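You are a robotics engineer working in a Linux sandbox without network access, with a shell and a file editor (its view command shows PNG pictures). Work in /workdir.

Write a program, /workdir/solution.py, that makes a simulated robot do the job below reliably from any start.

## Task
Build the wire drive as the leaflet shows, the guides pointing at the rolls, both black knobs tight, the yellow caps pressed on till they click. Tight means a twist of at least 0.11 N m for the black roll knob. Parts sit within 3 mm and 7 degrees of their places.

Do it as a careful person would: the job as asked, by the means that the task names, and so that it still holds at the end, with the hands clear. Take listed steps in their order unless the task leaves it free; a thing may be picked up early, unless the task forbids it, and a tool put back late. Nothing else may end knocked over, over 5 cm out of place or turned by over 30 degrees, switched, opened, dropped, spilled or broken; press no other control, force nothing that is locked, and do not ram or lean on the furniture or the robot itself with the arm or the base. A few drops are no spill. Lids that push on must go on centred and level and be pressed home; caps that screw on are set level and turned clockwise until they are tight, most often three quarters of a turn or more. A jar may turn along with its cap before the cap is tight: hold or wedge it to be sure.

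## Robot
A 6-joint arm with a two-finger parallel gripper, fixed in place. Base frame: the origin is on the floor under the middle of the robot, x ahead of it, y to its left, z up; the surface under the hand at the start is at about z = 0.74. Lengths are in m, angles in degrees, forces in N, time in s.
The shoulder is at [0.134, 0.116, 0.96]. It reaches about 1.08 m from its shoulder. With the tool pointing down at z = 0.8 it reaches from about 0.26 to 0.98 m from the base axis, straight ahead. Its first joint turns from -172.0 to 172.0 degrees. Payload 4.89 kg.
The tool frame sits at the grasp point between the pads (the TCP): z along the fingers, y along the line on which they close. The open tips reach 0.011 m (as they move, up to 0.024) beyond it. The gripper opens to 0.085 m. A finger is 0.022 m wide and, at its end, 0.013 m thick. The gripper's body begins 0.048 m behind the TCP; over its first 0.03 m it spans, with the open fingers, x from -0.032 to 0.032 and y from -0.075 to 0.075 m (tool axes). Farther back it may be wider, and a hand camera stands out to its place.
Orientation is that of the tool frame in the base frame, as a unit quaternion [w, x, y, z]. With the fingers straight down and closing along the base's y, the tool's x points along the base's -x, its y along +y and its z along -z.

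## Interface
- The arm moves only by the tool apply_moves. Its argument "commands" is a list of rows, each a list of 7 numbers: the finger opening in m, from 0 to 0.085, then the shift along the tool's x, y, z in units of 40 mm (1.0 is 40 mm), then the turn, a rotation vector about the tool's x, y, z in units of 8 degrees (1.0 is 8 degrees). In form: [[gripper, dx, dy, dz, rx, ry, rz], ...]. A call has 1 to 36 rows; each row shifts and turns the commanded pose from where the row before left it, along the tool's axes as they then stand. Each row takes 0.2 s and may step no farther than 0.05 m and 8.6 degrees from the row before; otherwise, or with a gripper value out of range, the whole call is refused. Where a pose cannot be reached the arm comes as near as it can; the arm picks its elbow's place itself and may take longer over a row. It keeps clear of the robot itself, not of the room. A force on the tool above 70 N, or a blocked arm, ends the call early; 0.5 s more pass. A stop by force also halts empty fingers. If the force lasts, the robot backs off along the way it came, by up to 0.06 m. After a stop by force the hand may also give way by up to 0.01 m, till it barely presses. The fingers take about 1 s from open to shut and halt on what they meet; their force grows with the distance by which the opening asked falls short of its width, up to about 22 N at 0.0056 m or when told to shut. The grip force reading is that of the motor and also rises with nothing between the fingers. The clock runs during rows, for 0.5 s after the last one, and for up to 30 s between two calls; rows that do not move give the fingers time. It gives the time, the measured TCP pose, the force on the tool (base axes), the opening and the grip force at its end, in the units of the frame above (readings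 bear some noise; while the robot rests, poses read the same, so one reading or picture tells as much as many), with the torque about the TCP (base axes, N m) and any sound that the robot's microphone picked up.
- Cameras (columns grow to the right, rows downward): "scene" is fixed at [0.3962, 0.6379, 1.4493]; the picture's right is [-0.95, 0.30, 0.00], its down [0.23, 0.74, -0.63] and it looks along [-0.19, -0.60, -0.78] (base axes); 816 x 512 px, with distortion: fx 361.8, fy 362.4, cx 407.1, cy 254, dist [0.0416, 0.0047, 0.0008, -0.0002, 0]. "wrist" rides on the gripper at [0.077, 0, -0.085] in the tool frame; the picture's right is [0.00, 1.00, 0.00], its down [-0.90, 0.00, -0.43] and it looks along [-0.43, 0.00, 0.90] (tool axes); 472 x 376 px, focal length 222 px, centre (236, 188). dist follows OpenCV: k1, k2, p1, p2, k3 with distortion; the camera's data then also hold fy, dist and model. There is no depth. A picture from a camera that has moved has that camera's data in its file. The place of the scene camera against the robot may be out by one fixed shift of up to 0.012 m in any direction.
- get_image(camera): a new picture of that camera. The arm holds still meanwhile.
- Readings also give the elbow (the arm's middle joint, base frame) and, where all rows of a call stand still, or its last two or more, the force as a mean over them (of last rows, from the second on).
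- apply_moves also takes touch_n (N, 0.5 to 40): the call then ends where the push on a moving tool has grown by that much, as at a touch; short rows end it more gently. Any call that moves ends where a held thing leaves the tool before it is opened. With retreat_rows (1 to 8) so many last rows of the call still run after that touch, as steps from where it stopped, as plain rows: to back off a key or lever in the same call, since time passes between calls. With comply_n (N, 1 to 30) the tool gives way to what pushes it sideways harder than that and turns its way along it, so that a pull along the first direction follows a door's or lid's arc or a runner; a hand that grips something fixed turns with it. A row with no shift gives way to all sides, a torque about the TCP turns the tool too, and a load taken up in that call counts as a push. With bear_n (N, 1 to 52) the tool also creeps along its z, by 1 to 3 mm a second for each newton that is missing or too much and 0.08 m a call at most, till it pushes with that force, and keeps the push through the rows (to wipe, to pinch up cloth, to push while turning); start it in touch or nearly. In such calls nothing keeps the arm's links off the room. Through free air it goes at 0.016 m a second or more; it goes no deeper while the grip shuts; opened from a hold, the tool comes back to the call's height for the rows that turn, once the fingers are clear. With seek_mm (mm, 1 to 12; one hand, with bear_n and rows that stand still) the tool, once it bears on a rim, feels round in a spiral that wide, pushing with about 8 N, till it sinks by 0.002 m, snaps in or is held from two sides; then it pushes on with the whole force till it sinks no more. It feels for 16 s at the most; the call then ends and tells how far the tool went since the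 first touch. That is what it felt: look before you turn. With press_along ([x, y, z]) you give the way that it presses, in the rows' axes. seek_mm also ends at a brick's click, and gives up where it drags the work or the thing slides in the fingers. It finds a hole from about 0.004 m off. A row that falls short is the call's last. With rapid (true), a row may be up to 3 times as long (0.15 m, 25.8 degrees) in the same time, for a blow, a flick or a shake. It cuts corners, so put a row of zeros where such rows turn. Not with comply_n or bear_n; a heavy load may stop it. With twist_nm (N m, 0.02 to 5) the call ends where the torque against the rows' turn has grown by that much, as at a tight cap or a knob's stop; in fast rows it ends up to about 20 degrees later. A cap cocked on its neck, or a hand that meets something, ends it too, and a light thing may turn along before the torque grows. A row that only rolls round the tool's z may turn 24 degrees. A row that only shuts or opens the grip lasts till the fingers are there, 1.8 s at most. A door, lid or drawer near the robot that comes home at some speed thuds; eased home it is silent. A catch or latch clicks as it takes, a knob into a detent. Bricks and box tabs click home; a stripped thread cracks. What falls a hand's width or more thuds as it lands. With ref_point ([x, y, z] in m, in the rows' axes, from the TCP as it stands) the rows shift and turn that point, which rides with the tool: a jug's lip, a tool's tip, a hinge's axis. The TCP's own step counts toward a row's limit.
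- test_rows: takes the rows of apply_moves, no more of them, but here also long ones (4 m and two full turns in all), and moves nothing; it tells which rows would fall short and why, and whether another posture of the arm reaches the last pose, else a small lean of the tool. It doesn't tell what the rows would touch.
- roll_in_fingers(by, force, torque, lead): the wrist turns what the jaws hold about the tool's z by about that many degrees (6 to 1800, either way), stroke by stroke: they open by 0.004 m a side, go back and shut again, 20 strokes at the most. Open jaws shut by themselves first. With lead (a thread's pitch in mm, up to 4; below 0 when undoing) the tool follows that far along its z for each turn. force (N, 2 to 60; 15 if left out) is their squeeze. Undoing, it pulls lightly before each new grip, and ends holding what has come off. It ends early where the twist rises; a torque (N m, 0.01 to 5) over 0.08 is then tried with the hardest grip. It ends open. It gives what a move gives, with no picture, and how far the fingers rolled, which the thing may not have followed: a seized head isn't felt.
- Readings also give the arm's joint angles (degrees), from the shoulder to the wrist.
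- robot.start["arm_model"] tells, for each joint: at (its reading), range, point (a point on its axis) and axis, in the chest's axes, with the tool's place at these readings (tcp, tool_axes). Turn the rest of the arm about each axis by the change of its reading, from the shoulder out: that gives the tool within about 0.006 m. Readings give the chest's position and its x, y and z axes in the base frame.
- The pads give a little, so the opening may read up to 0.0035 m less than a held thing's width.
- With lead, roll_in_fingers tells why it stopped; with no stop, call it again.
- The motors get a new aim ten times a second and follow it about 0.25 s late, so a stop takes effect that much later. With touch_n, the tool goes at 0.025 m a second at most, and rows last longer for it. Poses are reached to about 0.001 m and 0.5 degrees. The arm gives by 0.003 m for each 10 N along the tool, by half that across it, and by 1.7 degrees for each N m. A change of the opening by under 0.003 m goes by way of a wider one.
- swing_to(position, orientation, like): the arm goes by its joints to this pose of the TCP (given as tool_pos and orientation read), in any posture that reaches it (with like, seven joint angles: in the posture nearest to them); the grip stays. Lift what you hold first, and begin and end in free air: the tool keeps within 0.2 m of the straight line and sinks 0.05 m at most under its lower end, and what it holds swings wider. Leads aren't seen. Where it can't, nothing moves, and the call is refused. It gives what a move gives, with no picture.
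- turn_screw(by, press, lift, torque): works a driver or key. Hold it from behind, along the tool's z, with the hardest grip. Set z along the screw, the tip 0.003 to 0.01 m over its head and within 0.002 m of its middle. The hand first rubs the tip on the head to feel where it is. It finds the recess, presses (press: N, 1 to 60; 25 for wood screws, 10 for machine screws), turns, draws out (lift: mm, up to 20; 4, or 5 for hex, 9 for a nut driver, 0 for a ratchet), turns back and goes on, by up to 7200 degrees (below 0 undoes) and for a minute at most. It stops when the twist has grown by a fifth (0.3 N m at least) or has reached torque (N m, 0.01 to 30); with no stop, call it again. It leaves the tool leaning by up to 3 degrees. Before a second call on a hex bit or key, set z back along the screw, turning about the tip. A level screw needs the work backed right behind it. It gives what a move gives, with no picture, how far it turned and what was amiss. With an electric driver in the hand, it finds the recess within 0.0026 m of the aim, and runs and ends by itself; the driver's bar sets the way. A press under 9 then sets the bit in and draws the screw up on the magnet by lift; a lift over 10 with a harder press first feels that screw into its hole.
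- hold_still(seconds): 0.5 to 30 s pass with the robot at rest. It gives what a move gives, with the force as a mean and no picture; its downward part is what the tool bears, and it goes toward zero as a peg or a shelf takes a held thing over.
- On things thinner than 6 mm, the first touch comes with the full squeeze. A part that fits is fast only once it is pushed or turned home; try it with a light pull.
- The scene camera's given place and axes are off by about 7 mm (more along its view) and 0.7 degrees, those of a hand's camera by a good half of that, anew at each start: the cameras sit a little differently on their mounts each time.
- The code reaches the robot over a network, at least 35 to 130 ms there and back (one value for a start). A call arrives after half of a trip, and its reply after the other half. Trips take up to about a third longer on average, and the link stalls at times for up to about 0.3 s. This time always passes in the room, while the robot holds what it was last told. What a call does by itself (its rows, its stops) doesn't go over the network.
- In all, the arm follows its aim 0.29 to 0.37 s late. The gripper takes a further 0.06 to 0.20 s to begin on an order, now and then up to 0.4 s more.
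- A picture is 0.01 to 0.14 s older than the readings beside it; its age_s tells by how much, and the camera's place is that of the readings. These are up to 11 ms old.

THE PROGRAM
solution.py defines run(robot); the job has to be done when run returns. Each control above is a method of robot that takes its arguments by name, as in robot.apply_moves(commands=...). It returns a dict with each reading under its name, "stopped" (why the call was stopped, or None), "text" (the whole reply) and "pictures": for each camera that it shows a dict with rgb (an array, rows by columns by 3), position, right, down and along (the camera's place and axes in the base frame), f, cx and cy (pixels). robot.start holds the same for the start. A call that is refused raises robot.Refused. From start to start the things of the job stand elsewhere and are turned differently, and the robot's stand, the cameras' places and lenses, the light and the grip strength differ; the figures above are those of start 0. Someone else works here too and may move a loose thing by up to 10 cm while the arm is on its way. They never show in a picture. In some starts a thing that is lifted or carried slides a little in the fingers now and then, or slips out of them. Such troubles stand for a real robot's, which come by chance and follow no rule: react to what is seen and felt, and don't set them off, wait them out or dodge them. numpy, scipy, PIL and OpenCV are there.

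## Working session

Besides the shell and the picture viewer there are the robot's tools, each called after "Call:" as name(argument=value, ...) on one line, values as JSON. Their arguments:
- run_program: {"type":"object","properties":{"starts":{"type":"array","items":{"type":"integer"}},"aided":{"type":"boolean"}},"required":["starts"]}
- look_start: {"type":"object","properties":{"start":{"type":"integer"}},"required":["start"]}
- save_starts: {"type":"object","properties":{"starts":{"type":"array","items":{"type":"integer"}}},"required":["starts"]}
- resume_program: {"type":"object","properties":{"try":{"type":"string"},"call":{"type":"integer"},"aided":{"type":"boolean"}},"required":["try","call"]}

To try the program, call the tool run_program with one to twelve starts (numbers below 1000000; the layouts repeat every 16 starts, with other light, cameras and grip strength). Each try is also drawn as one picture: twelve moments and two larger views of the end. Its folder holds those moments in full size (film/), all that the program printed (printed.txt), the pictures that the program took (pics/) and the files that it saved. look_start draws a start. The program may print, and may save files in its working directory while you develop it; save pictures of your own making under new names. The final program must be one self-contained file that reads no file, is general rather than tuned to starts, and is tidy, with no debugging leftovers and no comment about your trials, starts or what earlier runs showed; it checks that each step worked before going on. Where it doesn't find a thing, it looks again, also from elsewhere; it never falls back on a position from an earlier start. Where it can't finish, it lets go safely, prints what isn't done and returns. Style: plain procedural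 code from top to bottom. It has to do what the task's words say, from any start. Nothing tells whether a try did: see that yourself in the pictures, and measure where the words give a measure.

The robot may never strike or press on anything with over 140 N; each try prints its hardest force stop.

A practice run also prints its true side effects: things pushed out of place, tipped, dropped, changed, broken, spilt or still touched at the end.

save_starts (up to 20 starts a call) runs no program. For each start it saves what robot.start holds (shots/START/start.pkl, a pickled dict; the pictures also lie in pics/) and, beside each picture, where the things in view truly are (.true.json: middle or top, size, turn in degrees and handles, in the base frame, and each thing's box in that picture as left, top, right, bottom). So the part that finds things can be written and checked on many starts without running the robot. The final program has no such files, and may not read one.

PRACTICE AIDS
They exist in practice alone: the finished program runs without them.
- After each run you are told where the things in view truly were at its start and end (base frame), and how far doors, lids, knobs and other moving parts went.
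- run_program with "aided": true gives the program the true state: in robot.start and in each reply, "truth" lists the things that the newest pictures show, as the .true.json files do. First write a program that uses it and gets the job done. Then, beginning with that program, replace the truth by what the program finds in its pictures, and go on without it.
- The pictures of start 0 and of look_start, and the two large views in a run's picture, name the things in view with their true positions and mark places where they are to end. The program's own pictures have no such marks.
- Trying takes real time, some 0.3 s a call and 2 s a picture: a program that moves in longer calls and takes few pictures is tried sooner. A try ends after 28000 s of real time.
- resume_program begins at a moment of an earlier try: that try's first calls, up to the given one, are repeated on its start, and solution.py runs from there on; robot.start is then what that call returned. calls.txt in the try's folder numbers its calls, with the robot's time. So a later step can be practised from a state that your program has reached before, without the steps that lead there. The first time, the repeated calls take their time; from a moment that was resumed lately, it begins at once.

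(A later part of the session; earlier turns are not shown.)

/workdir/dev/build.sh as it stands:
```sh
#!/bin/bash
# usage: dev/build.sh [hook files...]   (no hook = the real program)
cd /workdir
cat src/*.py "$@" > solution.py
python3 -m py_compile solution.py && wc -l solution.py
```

```bash
cd /workdir; sed -n 1131,1714p solution.py
```

```text
                _, lean, hang = standing(part, inv(tool) @ part.frame, width)
                cost = flaw + 0.12 * norm(pads[:3, 3] - middle) + 0.04 * width + 0.008 * abs(tilt) + 0.03 * lean + hang
                yield SimpleNamespace(tool=tool, width=width, cost=cost, final=False)


def arm_is_clear(job, tool):
    """Whether the wrist and the forearm stay above the drive and the loose parts."""
    points = np.vstack([np.linspace(a, b, 12) for a, b in pairwise([*wrist_joints(tool), SHOULDER])])
    distance = norm((points - carry(job.drive, PLATE_MIDDLE))[:, :2], axis=1)
    return (points[:, 2] - job.bench > np.clip(0.2 - 0.4 * distance, 0.075, 0.168)).all()


def rate_grip(job, part, grip, margin):
    """How good a grip is with the fingers open by this margin a side: by the hand's room and the camera's view."""
    hover, spare = grip.tool @ nudge(z=-HOVER), max(0.012 - 0.003 * job.setbacks, 0.002)
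    if not (reachable(grip.tool, spare) and reachable(hover, 0.004) and arm_is_clear(job, grip.tool)):
        return -np.inf
    hand = hand_points(grip.width, grip.width + 2 * margin)
    points = carry(grip.tool, hand)
    if points[:, 2].min() < job.bench + 0.001:
        return -np.inf
    way_in = [carry(hover, hand[::3]) + rise * UP for rise in (0, 0.025, 0.05)]
    room = gap(np.vstack([points] + way_in), surroundings(job, part), 0.01)
    if room < 0.002 - 0.0004 * job.setbacks:
        return -np.inf
    backward = carry(inv(job.drive), points)[:, 1] - 0.4 * (points[:, 2] - job.bench)
    beyond = backward.max() - max(carry(inv(job.drive) @ part.frame, part.shape.corners)[:, 1].max(), 0.2)
    hidden = hidden_share(job, part, carry(hover, MOUNT[:3, 3]))
    return room + margin - 0.25 * max(beyond, 0) - 0.005 * hidden


def best_grip(job, part, grips, best=None):
    """The best of these grips and the best so far. Those that need less turning are tried first."""
    grips = list(grips)
    for grip in grips:
        grip.cost += 0.001 * abs(wrap(heading_of(grip.tool) - heading_of(job.aim)))
        grip.cost += 0.01 * sum(norm(grip.tool - tool) < 0.3 and apart(grip.tool, tool) < 0.01 for tool in job.failed)
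    margins = (0.007, 0.0035, 0.002) if job.setbacks > 1 else (0.007, 0.0035)
    for grip, margin in product(sorted(grips, key=lambda grip: grip.cost), margins):
        if best is None or best.merit < 0.01 + margin - grip.cost - 0.001:
            merit = rate_grip(job, part, grip, margin) - grip.cost
            if merit > (best.merit if best else 0 if grip.final else -np.inf):
                best = SimpleNamespace(**vars(grip), merit=merit, opening=grip.width + 2 * margin)
    return best


def choose_grip(job, part):
    """The best grip to fit the part with or, failing that, to fetch it with."""
    best = best_grip(job, part, fitting_grips(part))
    for tilt in TILTS:
        if best is None or not best.final and best.merit < 0.013 - 0.008 * abs(tilt):
            best = best_grip(job, part, fetching_grips(part, tilt), best)
    if best is None:
        job.misses.append(middle_of(part))
        raise RuntimeError(f"the {part.name} lies where it can't be gripped")
    return best


def way_out(job, part):
    """The shift after which the gripped part can go straight up: back along the fingers, and aside if need be."""
    hand = carry(job.at, hand_points(part.width, part.width)[::3])
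    points = np.vstack([carry(part.frame, skin(part.name)[::9]), hand])
    things, back = surroundings(job, part), -0.022 * job.at[:3, 2]
    if middle_of(part)[2] > job.drive[2, 3]:
        return 0.035 * UP
    best = -np.inf, back
    for distance, turn in [(0, 0), *product((0.012, 0.024, 0.04), np.arange(8) * np.pi / 4)]:
        shift = back + distance * np.array([np.cos(turn), np.sin(turn), 0])
        steps = [shift * share for share in (0.3, 0.6)] + [shift + rise * UP for rise in np.arange(0, 0.07, 0.008)]
        room = gap(np.vstack([points + step for step in steps]), things, 0.005)
        if room > best[0]:
            best = room, shift
        if room == 0.005:
            break
    return best[1]


# ---------------------------------------------------------------- keeping track of the loose parts

# Views of the bench: the spot in the drive's frame, the heading against its y, and the distance, slant and tilt.
SURVEY = [(-0.39, 0.03, 0, 0.35, 8, 0), (-0.15, 0.03, 0, 0.35, 8, 0), (0.15, 0.03, 0, 0.35, 8, 0),
          (0.39, 0.03, 0, 0.35, 8, 0), (0.33, 0.22, 0, 0.33, 12, 0), (0, 0.22, 0, 0.33, 5, -5),
          (-0.33, 0.22, 0, 0.33, 12, 0)]
SEARCH = [(-0.11, 0.03, -80, 0.28, 35, 15), (0, -0.06, 0, 0.26, 30, 10), (0.11, 0.03, 80, 0.28, 35, 15),
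          (0.1, 0.16, 70, 0.26, 10, 0), (-0.1, 0.16, -70, 0.26, 10, 0)]
SEARCH += [(u * side, v, 25 * side, 0.26, 15, 0) for v, side in ((-0.04, 1), (0.14, -1), (0.3, 1))
           for u in (-0.55, -0.35, -0.15, 0.15, 0.35, 0.55)]


def quality(job, part):
    """How far a sighting is trusted. Places where gripping has failed count for less."""
    misses = sum(norm(middle_of(part) - point) < 0.015 for point in job.misses)
    return part.seen ** 2 * part.support * min(part.fill, 0.6) / np.sqrt(part.grain) * 0.3 ** misses


def take_note(job, picture, near=None, radius=np.inf):
    """Brings the list of loose parts up to date with a picture. Returns the parts that it adds."""
    found = find_parts(job, picture, near, radius)
    kept = []
    for old in job.loose:
        pixels = project(picture, inv(picture.camera) @ old.frame, skin(old.name)[::40])
        sought = near is not None and norm(middle_of(old) - near) < radius - 0.01
        plain = sought and in_view(picture, pixels).mean() > 0.9
        rivals = [new for new in found if norm(middle_of(new) - middle_of(old)) < 0.028]
        if not plain and all(0.8 * quality(job, old) > quality(job, new) for new in rivals):
            kept.append(old)
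            found = [new for new in found if all(new is not rival for rival in rivals)]
    job.loose = kept + found
    return found


def forget(job, part):
    job.loose = [other for other in job.loose if other is not part]


def survey(job, u, v, turn, distance, slant, tilt):
    job.grip = OPEN
    spot = carry(job.drive, [u, v, -DRIVE_HEIGHT])
    take_note(job, look_at(job, spot, yaw_of(job.drive) + (90 + turn) * DEG, distance, slant * DEG, tilt * DEG))


def look_closely(job, part, turns, slants):
    """Takes a picture of a part from the first of these sides and slants where the drive doesn't hide it."""
    middle, views = middle_of(part), []
    for turn, slant in product(turns, slants):
        view = middle, swivel(middle) + turn * DEG, 0.18, slant * DEG, max(slant - 25, 0) * DEG
        tool = view_pose(job, *view)
        flaw = hidden_share(job, part, carry(tool, MOUNT[:3, 3])) + (not reachable(tool))
        views.append((flaw + 0.0005 * abs(turn - turns[0]) + 0.003 * abs(slant - slants[0]), view))
    job.grip = OPEN
    return look_at(job, *min(views, key=lambda each: each[0])[1])


def inspect(job, part, side):
    """Looks at a part from close by, and from all round if it may have fallen. Returns it as now seen, or None."""
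    middle = middle_of(part)
    forget(job, part)
    picture = look_closely(job, part, (side, 0, -30, 30, -60, 60, -90, 90, -125, 125), (15, 30, 45))
    found = take_note(job, picture, middle, 0.125)
    seen = next((new for new in found if new.name == part.name and norm(middle_of(new) - middle) < 0.025), None)
    if part.name not in job.lost:
        return seen
    forget(job, seen)
    part, asides = seen or part, np.array([0, -20, 20, -40, 40])
    pictures = [look_closely(job, part, turn + asides, (38, 25, 12)) for turn in (-120, -40, 40, 120)]
    room = SimpleNamespace(frame=nudge(*middle_of(part)[:2] - 0.07, job.bench), counts=(71, 71, 32))
    part = fallen_part(job, pictures, part.name, room, part.frame)
    job.loose += [part] if part else []
    return part


def locate(job, name):
    """A loose part of this kind, just seen from close by. Where none is known, the bench is searched."""
    views, sides = SEARCH[:5] + SURVEY + SEARCH[5:], cycle((0, 0, 60, -60))
    for _ in range(len(views) + 12):
        known = [part for part in job.loose if part.name == name and quality(job, part) > 0.15]
        if known:
            if part := inspect(job, max(known, key=lambda part: quality(job, part)), next(sides)):
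                return part
        elif views:
            u, v, turn, *rest = views.pop(0)
            survey(job, u, v, turn + 30 * (job.setbacks % 3) * (-1) ** job.setbacks, *rest)
    job.lost.add(name)
    job.stray, job.misses = name, []
    raise RuntimeError(f"the {name} was not found")


# ---------------------------------------------------------------- picking up and putting down

def follow(job, part):
    """Tells from a new picture whether an upright part is still in its place on the bench, and refines that place."""
    if not part.upright or middle_of(part)[2] > job.drive[2, 3]:
        return True
    picture = snap(job)
    cover(picture, fixtures(job))
    now = match(picture, evidence_in(picture), part.name, part.frame, 8)
    if now.seen < 0.5:
        return True
    sharpen(picture, now)
    if now.fill < 0.15 or now.support < 0.12:
        return False
    part.frame = now.frame
    return True


def holding(job):
    return job.held is not None and job.reply["opening"] > job.held.width - 0.005


def let_go(job, opening):
    """Opens the fingers and draws them back."""
    job.held = None
    set_grip(job, opening)
    move(job, drawn_in(job.aim @ nudge(z=-HOVER)), step=0.02, rest=2)


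def grasp(job, part, grip):
    """Shuts the fingers on the part; part.hold is then its pose in the tool's frame."""
    hold = inv(grip.tool) @ part.frame
    job.grip = grip.opening
    travel(job, grip.tool @ nudge(z=-HOVER))
    if not follow(job, part):
        job.misses.append(middle_of(part))
        raise RuntimeError(f"the {part.name} is no longer where it was seen")
    tool = part.frame @ inv(hold)
    settle(job, tool @ nudge(z=-0.032), within=0.001)
    if move(job, tool, step=0.01, touch_n=8, rest=2):
        job.failed.append(grip.tool)
        job.misses.append(middle_of(part))
        let_go(job, grip.opening)
        raise RuntimeError(f"the fingers met something beside the {part.name}")
    set_grip(job, 0)
    part.width, miss = job.reply["opening"], (inv(job.at) @ tool)[:3, 3]
    part.hold = nudge(miss[0], 0, miss[2]) @ hold
    if part.name == "block" and part.upright and (part.width > 0.015) != (grip.width > 0.015):
        part.hold = part.hold @ nudge(rz=np.pi / 2)
    measure_hold(job, part)
    as_planned = abs(part.width - grip.width) < (0.004 if grip.final else 0.009)
    if part.width < 0.008 or not as_planned and (grip.final or part.support < 0.3):
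        job.failed.append(grip.tool)
        job.misses.append(middle_of(part))
        let_go(job, max(grip.opening, part.width + 0.006))
        raise RuntimeError(f"the fingers did not shut on the {part.name}")
    job.held = part
    forget(job, part)


def pick_up(job, part, grip):
    grasp(job, part, grip)
    if move(job, nudge(*way_out(job, part)) @ job.aim, step=0.015):
        raise RuntimeError(f"lifting the {part.name} was stopped")


def measure_hold(job, part):
    """Measures the part in the fingers. Returns how far it has slid between the pads, and how far it has turned."""
    pads = nudge(z=tip_depth(part.width) - 0.006)

    def hold_for(x):
        return pads @ nudge(*x[:3], ry=x[3]) @ inv(pads) @ part.hold

    x, part.support = fit_edges(part.shape, [snap(job)], lambda picture, x: inv(MOUNT @ job.mount) @ hold_for(x),
                                [0.001, 0.0005, 0.0005, 0.02], reach=4)
    part.hold = hold_for(x)
    return norm(x[:3]), abs(x[3])


def free_place(job, part):
    """The tool's pose that stands the held part on a free spot, where it can be gripped for fitting."""
    width = round(part.width, 3)
    stance, lean, _ = standing(part, part.hold, width)
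    part.upright = lean < 30 * DEG
    spots = carry(job.drive, lattice(np.r_[-0.44:-0.19:0.03, 0.2:0.45:0.03], np.r_[0:0.17:0.03], -DRIVE_HEIGHT))
    others = [middle_of(other) for other in job.loose] + [frame[:3, 3] for frame in job.failed + [job.drive]]
    room = np.minimum(norm((spots[:, None] - others)[..., :2], axis=2).min(1), 0.1)
    stretch = norm((spots - SHOULDER)[:, :2], axis=1)
    merits = room - 0.07 * norm(spots - job.at[:3, 3], axis=1) - 0.5 * np.maximum(np.abs(stretch - 0.6) - 0.18, 0)
    for spot, turn in product(spots[np.argsort(-merits)[:25]], (0, -45, 45, -90, 90, -135, 135)):
        tool = nudge(*spot, rz=swivel(spot) + turn * DEG) @ stance
        placed = SimpleNamespace(**{**vars(part), "frame": tool @ part.hold})
        if rate_grip(job, placed, SimpleNamespace(tool=nudge(z=0.003) @ tool, width=width), 0.006) > 0.013:
            if not part.upright or best_grip(job, placed, fitting_grips(placed)):
                return tool
    raise RuntimeError(f"there is no free spot for the {part.name}")


def put_down(job, part):
    """Stands the held part on the bench. If it touches too soon, something may lie there, so a second spot is taken."""
    for _ in range(2):
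        tool = free_place(job, part)
        travel(job, nudge(z=0.025) @ tool)
        move(job, nudge(z=-0.012) @ tool, step=0.005, touch_n=3)
        if not holding(job):
            raise RuntimeError(f"the {part.name} slipped out")
        if job.at[2, 3] < tool[2, 3] + 0.008:
            break
        job.failed.append(tool)
        job.lost.add(part.name)
    part.frame = job.at @ part.hold
    job.loose.append(part)
    let_go(job, part.width + 0.012)
# ---------------------------------------------------------------- fitting the parts

# The leaflet's steps: the part, its seat in the drive's frame (mm) and yaw, and how high over that it begins to enter.
STEPS = [
    ("block", (0, 18.5, 0), 0, 6.6), ("pinion", (0, -21.2, 0), 0, 21.3),
    ("gear", (-32, 0, 0), 0, 30.3), ("gear", (32, 0, 0), 0, 30.3),
    ("roll", (-32, 0, 9.5), 0, 21), ("roll", (32, 0, 9.5), 0, 21),
    ("blue guide", (-84, 18.5, 15.3), 0, 10), ("brass guide", (84, 18.5, 15.3), 180, 10),
    ("knob", (-32, 0, 22), 0, 8.3), ("knob", (32, 0, 22), 0, 8.3),
    ("red arm", (-16, 64.2, 10.8), 1.5, 24), ("green arm", (16, 64.2, 10.8), -1.5, 24),
    ("tensioner", (-70, 95, 17.8), -90, 10), ("tensioner", (70, 95, 17.8), -90, 10),
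    ("cap", (-16, 64.2, 26), 0, 8.8), ("cap", (16, 64.2, 26), 0, 8.8),
]


def tool_for(part, seat):
    """The upright pose of the tool that has the held part in this seat."""
    heading = heading_of(seat @ inv(part.hold))
    tool = tool_pose([0, 0, 0], heading)
    return nudge(*seat[:3, 3] - (tool @ part.hold)[:3, 3]) @ tool


def roomiest(job, part, seat):
    """The seat, turned as far as the part's symmetry allows to give the hand most room."""
    width, period = round(part.width, 3), RESTS[part.name][0][2]

    def merit(seat):
        tool = tool_for(part, seat)
        room = gap(carry(tool, hand_points(width, width + 0.008)), fixtures(job), 0.008)
        return room - 0.001 * abs(wrap(heading_of(tool) - swivel(tool[:3, 3]))) - (not reachable(tool))

    return max((seat @ nudge(rz=turn * DEG) for turn in range(0, 360, max(period, 10))), key=merit)


def height_over(job, part, seat):
    return (job.at @ part.hold)[2, 3] - seat[2, 3]


def bring_over(job, part, seat, entry):
    """Carries the part to just over its seat and makes sure that it has kept its place in the fingers."""
    before = part.support
    travel(job, nudge(z=entry + 0.008) @ tool_for(part, seat))
    slid, turned = measure_hold(job, part)
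    doubt = max(slid / 0.0013, turned / (2.5 * DEG), 0.7 * before / (part.support + 0.01))
    if doubt > 1 + 0.25 * job.setbacks:
        raise RuntimeError(f"the {part.name} has slid in the fingers")


def lay_in(job, part, seat, entry):
    """Brings a rod in nose up till its thick end meets the back of the cradle, and keeps it there while it is
    levelled and lowered. So its free end never bears on the rim, which would swing it up between the pads."""
    heel = seat @ nudge(x=-0.013, z=-0.0045)
    from_heel = inv(heel) @ tool_for(part, seat)

    def tool(ahead, rise, pitch):
        return heel @ nudge(x=ahead, z=rise, ry=-pitch * DEG) @ from_heel

    pitch = next((pitch for pitch in (15, 12, 9) if reachable(tool(-0.003, entry + 0.002, pitch), 0.005)), 7)
    rise = 0.0072 - 0.013 * np.sin(pitch * DEG)
    settle(job, tool(-0.003, entry + 0.002, pitch))
    move(job, tool(-0.003, rise, pitch), step=0.005, touch_n=5)
    if not move(job, nudge(*0.007 * seat[:3, 0]) @ job.aim, step=0.0007, touch_n=4):
        raise RuntimeError(f"the {part.name} missed its cradle")
    ahead, _, rise = (inv(heel) @ job.at @ inv(from_heel))[:3, 3]
    levelling = [tool(ahead, rise, angle) for angle in np.linspace(pitch, 0, 7)[1:]]
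    lowering = [tool(ahead, height, 0) for height in np.linspace(rise, 0.0005, 5)]
    move(job, *levelling, *lowering, rest=2, bear_n=3, press_along=part.hold[:3, 0].tolist())


def slip_on(job, part, seat, entry):
    """Lowers a part onto its pin or into its socket, and feels round for the way in where it lands on the rim.
    An arm that binds on its pin is only eased on, as feeling round would swing it."""
    tool, proud = tool_for(part, seat), PROUD.get(part.name, 0)
    settle(job, nudge(z=entry + 0.003) @ tool)
    move(job, nudge(z=proud - 0.003) @ tool, step=0.005, touch_n=4)
    for _ in range(5 if part.name in ARMS else 2):
        height = height_over(job, part, seat)
        if not holding(job) or height < proud + (0.0022 if part.name in ARMS else 0.0014):
            return
        if part.name in ARMS and height < entry - 0.003:
            move(job, nudge(z=-height - 0.003) @ job.aim, step=0.003, touch_n=5)
        else:
            send(job, [], rest=3, bear_n=8, seek_mm=3)


def hang_on(job, part, seat, entry):
    """Slips an arm on swung outward, so that its roller passes the feed roll, and then swings it in."""
    slip_on(job, part, seat @ nudge(rz=4.5 * DEG * np.sign(part.shape.middle[0])), entry)
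    move(job, tool_for(part, pose(seat[:3, :3], (job.at @ part.hold)[:3, 3])), rest=2)


def lower_into(job, part, seat, entry):
    (lay_in if part.name in RODS else hang_on if part.name in ARMS else slip_on)(job, part, seat, entry)
    if not holding(job):
        raise RuntimeError(f"the {part.name} slipped out")
    leeway = 0.0036 if part.name in RODS + ARMS else max(PROUD.get(part.name, 0) + 0.0014, 0.002)
    if not -0.003 < height_over(job, part, seat) < leeway or apart(job.at @ part.hold, seat) > 0.0035:
        raise RuntimeError(f"the {part.name} did not go into its seat")


def start_thread(job, part, seat, entry):
    """Turns the knob about its own axis, lightly pressed on, till a light pull shows that its thread has caught."""
    for _ in range(3):
        knob = job.at @ part.hold
        send(job, [knob @ nudge(rz=-turn * DEG) @ inv(part.hold) for turn in range(8, 121, 8)], bear_n=4)
        if move(job, nudge(z=0.005) @ job.aim, step=0.001, touch_n=7) and holding(job):
            return
        lower_into(job, part, seat, entry)
    raise RuntimeError("the knob's thread did not catch")


def tighten(job, part, seat):
    """Screws the knob down till the twist rises, then tries it with a slow turn."""
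    job.held, job.stray, foot = None, part.name, height_over(job, part, seat)
    for _ in range(6):
        reply = take_reading(job, job.robot.roll_in_fingers(by=1800, force=15, torque=0.16, lead=1.0))
        job.aim, job.grip = job.at, max(reply["opening"], part.width + 0.008)
        if reply["opening"] < part.width - 0.005:
            raise RuntimeError("the knob came off its stud")
        foot = max(foot - 0.001 * reply.get("fingers rolled", 0) / 360, 0)
        settle(job, tool_pose(tool_for(part, seat)[:3, 3] + foot * UP, heading_of(job.at)), within=0.001)
        if reply["stopped"]:
            set_grip(job, 0)
            send(job, [job.aim @ nudge(rz=turn * DEG) for turn in range(1, 13)], twist_nm=0.15)
            replies = job.reply, take_reading(job, job.robot.hold_still(seconds=0.5))
            if any(reply["wrist_torque"][2] < -0.135 for reply in replies):
                return
    let_go(job, part.width + 0.008)
    raise RuntimeError("the knob did not come tight")


def press_home(job, part, seat):
    """Presses the cap till it clicks: in the grip first, then with the shut fingertips."""
    for force in (13, 16):
        if not job.clicked:
            send(job, [], rest=8, bear_n=force)
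    if not job.clicked:
        job.stray = part.name
        let_go(job, part.width + 0.008)
        set_grip(job, 0)
        settle(job, tool_pose(carry(seat, [0, 0, 0.02 + tip_depth(0)]), heading_of(job.at)))
        send(job, [], rest=12, bear_n=25)
    if not job.clicked:
        raise RuntimeError("the cap did not click")


def in_seat(part, seat):
    """Whether the part is in its seat, if not yet swung, screwed or pressed home."""
    offset = inv(seat) @ part.frame
    swing = np.clip(yaw_of(offset), -0.25, 0.25) if part.name in ARMS else 0
    height = np.clip(offset[2, 3], 0, PROUD.get(part.name, 0))
    return mismatch(part.name, part.frame, seat @ nudge(z=height, rz=swing)) < 0.003


def check_seat(job, part, seat, pictures):
    """Measures a released part, trying also the ways in which it can sit amiss. Tells whether it is in its seat."""
    guesses = [seat]
    if part.name in RODS:
        guesses += [seat @ nudge(x=-0.013, ry=-pitch * DEG) @ nudge(x=0.013) for pitch in (14, 22)]
    if part.name in ARMS:
        guesses += [seat @ nudge(rz=swing * DEG) for swing in (-3, 3, -6, 6, -10, 10)]
    for picture in pictures:
        backdrop(picture, [thing for thing in fixtures(job) if thing is not part])
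    fits = [fit_pose(pictures, part.name, guess) for guess in guesses]
    part.support, part.frame = max(fits, key=lambda each: each[0])
    return part.support > 0.27 and in_seat(part, seat)


def straighten(job, part, seat):
    """Swings an arm into line by shutting the fingers on the end of its bar."""
    if abs(yaw_of(inv(seat) @ part.frame)) > 1.2 * DEG:
        tips = carry(seat, [0.074 * np.sign(part.shape.middle[0]), -0.00565, 0.012])
        tools = [tool_pose(tips + tip_depth(0.0145) * UP, yaw_of(seat) + turn) for turn in (0, np.pi)]
        tool = min(tools, key=lambda tool: abs(wrap(heading_of(tool) - heading_of(job.at))) + 9 * (not reachable(tool)))
        job.grip = 0.038
        travel(job, nudge(z=0.02) @ tool)
        settle(job, nudge(z=0.008) @ tool)
        if not move(job, tool, step=0.004, touch_n=6):
            set_grip(job, 0.011)
        let_go(job, 0.024)
        check_seat(job, part, seat, [snap(job)])
    if abs(yaw_of(inv(seat) @ part.frame)) > 2.5 * DEG:
        raise RuntimeError(f"the {part.name} stands askew")


def take_part(job, name):
    """Gets a part of this kind into the grip that fits it, by way of a free spot where it lies awkwardly."""
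    for _ in range(6):
        part = locate(job, name)
        grip = choose_grip(job, part)
        pick_up(job, part, grip)
        if grip.final:
            return part
        put_down(job, part)
    raise RuntimeError(f"the {name} could not be gripped for fitting")


def look_along(job, part):
    """Looks for a part that has slipped out, on the bench under the way that it was carried. Tells if it's found."""
    way = np.array([job.at[:3, 3], middle_of(part)]) * [1, 1, 0] + job.bench * UP
    known = sum(other.name == part.name for other in job.loose)
    for spot in np.linspace(*way, int(norm(way[1] - way[0]) / 0.15) + 2):
        take_note(job, look_at(job, spot, swivel(spot), 0.28, 12 * DEG))
        if sum(other.name == part.name for other in job.loose) > known:
            return True
    return False


def free_hand(job):
    """Puts down what the fingers hold, or looks where it has fallen."""
    part = job.held
    send(job, [], rest=3)
    if holding(job):
        put_down(job, part)
    elif part:
        job.held, job.grip = None, OPEN
        job.lost.add(part.name)
        job.stray = None if look_along(job, part) else part.name


def clear_drive(job, seat):
    """Looks for a part that may be astray on the drive. Returns it if it's in the seat, else takes it off."""
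    part = search_drive(job, job.stray)
    if part and in_seat(part, seat):
        return part
    if part:
        job.lost.add(part.name)
        pick_up(job, part, choose_grip(job, part))
        job.stray = None
        put_down(job, part)
    job.stray = None


def fit_part(job, name, seat, entry):
    """Takes up one step where it stands, be it fresh or after a setback."""
    job.clicked, checked = False, True
    if job.held:
        free_hand(job)
    part = clear_drive(job, seat) if job.stray else None
    if part is None:
        part, checked = take_part(job, name), name in PROUD
        seat = roomiest(job, part, seat)
        bring_over(job, part, seat, entry)
        lower_into(job, part, seat, entry)
        if name == "knob":
            start_thread(job, part, seat, entry)
    elif name in PROUD:
        part.frame, part.upright = seat @ nudge(z=(inv(seat) @ part.frame)[2, 3]), True
        grasp(job, part, choose_grip(job, part))
        seat = roomiest(job, part, seat)
    if name in PROUD:
        (tighten if name == "knob" else press_home)(job, part, seat)
    job.stray = name
    let_go(job, max(job.grip, job.reply["opening"] + 0.008))
    if not (checked or check_seat(job, part, seat, [snap(job)])):
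        raise RuntimeError(f"the {name} does not seem to be in its seat")
    if name in ARMS:
        straighten(job, part, seat)
    else:
        part.frame = seat
    job.stray, part.seat, part.entry = None, seat, entry
    job.fitted.append(part)


def do_step(job, name, seat, entry):
    for job.setbacks in range(12):
        try:
            return fit_part(job, name, seat, entry)
        except RuntimeError as trouble:
            print("Setback:", trouble)
        except job.robot.Refused as trouble:
            print("Refused:", trouble)
            job.aim = job.at
    raise RuntimeError(f"the {name} could not be fitted")


def check_all(job):
    """Looks once more at the parts that only lie or swing in their seats, and fits them again if they have moved."""
    pictures = view_drive(job)
    for part in [part for part in job.fitted if part.name in RODS + ARMS]:
        swung = not check_seat(job, part, part.seat, pictures) or abs(yaw_of(inv(part.seat) @ part.frame)) > 2.5 * DEG
        if swung:
            job.fitted, job.stray = [other for other in job.fitted if other is not part], part.name
            do_step(job, part.name, part.seat, part.entry)


def run(robot):
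    job = start_job(robot)
    try:
        find_drive(job)
        for view in SURVEY:
            survey(job, *view)
        for name, place, yaw, entry in STEPS:
            do_step(job, name, job.drive @ nudge(*np.array(place) / 1000, rz=yaw * DEG), entry / 1000)
        check_all(job)
        print("The wire drive is built.")
    except (RuntimeError, robot.Refused) as trouble:
        missing = Counter(step[0] for step in STEPS) - Counter(part.name for part in job.fitted)
        print(f"Stopped, as {trouble}. Not fitted:", ", ".join(missing.elements()) or "nothing")
    with suppress(RuntimeError, robot.Refused):
        if holding(job):
            put_down(job, job.held)
    with suppress(RuntimeError, robot.Refused):
        travel(job, drawn_in(raised(job.aim, job.bench + 0.25)))
```

```bash
cd /workdir; tail -c 60 src/70_pick.py | od -c | tail -3; for f in src/*.py; do echo $f $(tail -c 3 $f | od -c | head -1); done; printf '\n\n' >> src/70_pick.py; dev/build.sh; grep -n -B3 '^# -----' solution.py | cut -c1-90; sed -n 828,852p solution.py; python -m pyflakes solution.py 2>&1 | head; python -m pycodestyle --max-line-length=120 solution.py 2>&1 | head; grep -n 'open(\|imwrite\|pickle\|truth\|print(' solution.py
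```

```text
0000040   g   o   (   j   o   b   ,       p   a   r   t   .   w   i   d
0000060   t   h       +       0   .   0   1   2   )  \n
0000074
src/00_head.py 0000000 \n \n \n
src/10_shapes.py 0000000 \n \n \n
src/20_arm.py 0000000 \n \n \n
src/30_see.py 0000000 \n \n \n
src/40_drive.py 0000000 \n \n \n
src/50_parts.py 0000000 \n \n \n
src/55_anyhow.py 0000000 \n \n \n
src/60_plan.py 0000000 \n \n \n
src/70_pick.py 0000000 2 ) \n
src/80_fit.py 0000000 ) ) \n
1716 solution.py
21-UP = np.array([0.0, 0.0, 1.0])
22-
23-
24:# ---------------------------------------------------------------- poses
--
68-    return np.arctan2(-tool[2, 0], -tool[2, 2])
69-
70-
71:# ---------------------------------------------------------------- shapes, each made of
--
187-    return [solid / 1000 for solid in finger + [solid * [1, -1, 1] for solid in finger
188-
189-
190:# ---------------------------------------------------------------- moving the arm
--
309-    send(job, [], rest=3)
310-
311-
312:# ---------------------------------------------------------------- pictures and shapes
--
487-    return x, support / pictures[0].sharpness
488-
489-
490:# ---------------------------------------------------------------- finding the drive
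--
602-    return job
603-
604-
605:# ---------------------------------------------------------------- finding the parts
--
832-            and part.fill > 0.25 * strict and part.support > (0.22 if part.fill > 0.45
833-
834-
835:# ---------------------------------------------------------------- finding a part that
--
1013-    return fallen_part(job, view_drive(job), name, room)
1014-
1015-
1016:# ---------------------------------------------------------------- choosing a grip
--
1205-    return best[1]
1206-
1207-
1208:# ---------------------------------------------------------------- keeping track of t
--
1295-    raise RuntimeError(f"the {name} was not found")
1296-
1297-
1298:# ---------------------------------------------------------------- picking up and put
--
1410-    let_go(job, part.width + 0.012)
1411-
1412-
1413:# ---------------------------------------------------------------- fitting the parts
            untried &= span > 0.008
        else:
            untried &= (span > 0.04) | (blobs != blobs[seed])
    return [part for part in parts if part.name != "dog hole" and part.seen > 0.4 and part.clutter < 0.25
            and part.fill > 0.25 * strict and part.support > (0.22 if part.fill > 0.45 else 0.28) * strict]


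# ---------------------------------------------------------------- finding a part that has fallen and lies anyhow

CELL = 0.002


def backdrop(picture, things):
    """Notes in the picture how far off these things are at each pixel, and returns the material that shows there."""
    rays = np.dstack([(pixel_grid(picture) - picture.centre) / picture.focal, np.ones(picture.covered.shape)])
    picture.depth, stuff = np.full(picture.covered.shape, np.inf), np.full(picture.covered.shape, "wood", object)
    for thing in things:
        frame = inv(picture.camera) @ thing.frame
        for material, solid, planes in zip(thing.shape.materials, thing.shape.solids, thing.shape.planes):
            area, faces = silhouette(picture, frame, [solid]), planes @ inv(frame)
            faces, depth = faces[faces[:, 3] > 0], np.full(area.shape, np.inf)
            depth[area] = (faces[:, 3] / np.maximum(-rays[area] @ faces[:, :3].T, 1e-6)).max(1, initial=0)
            stuff[depth < picture.depth] = material
            picture.depth = np.minimum(picture.depth, depth)
    return stuff
python3.13: No module named pyflakes
python3.13: No module named pycodestyle
1682:            print("Setback:", trouble)
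1684:            print("Refused:", trouble)
1708:        print("The wire drive is built.")
1711:        print(f"Stopped, as {trouble}. Not fitted:", ", ".join(missing.elements()) or "nothing")
```

```bash
cd /workdir; cp solution.py keep/v033.py; cp -r src keep/src033
```

```text
(no output)
```

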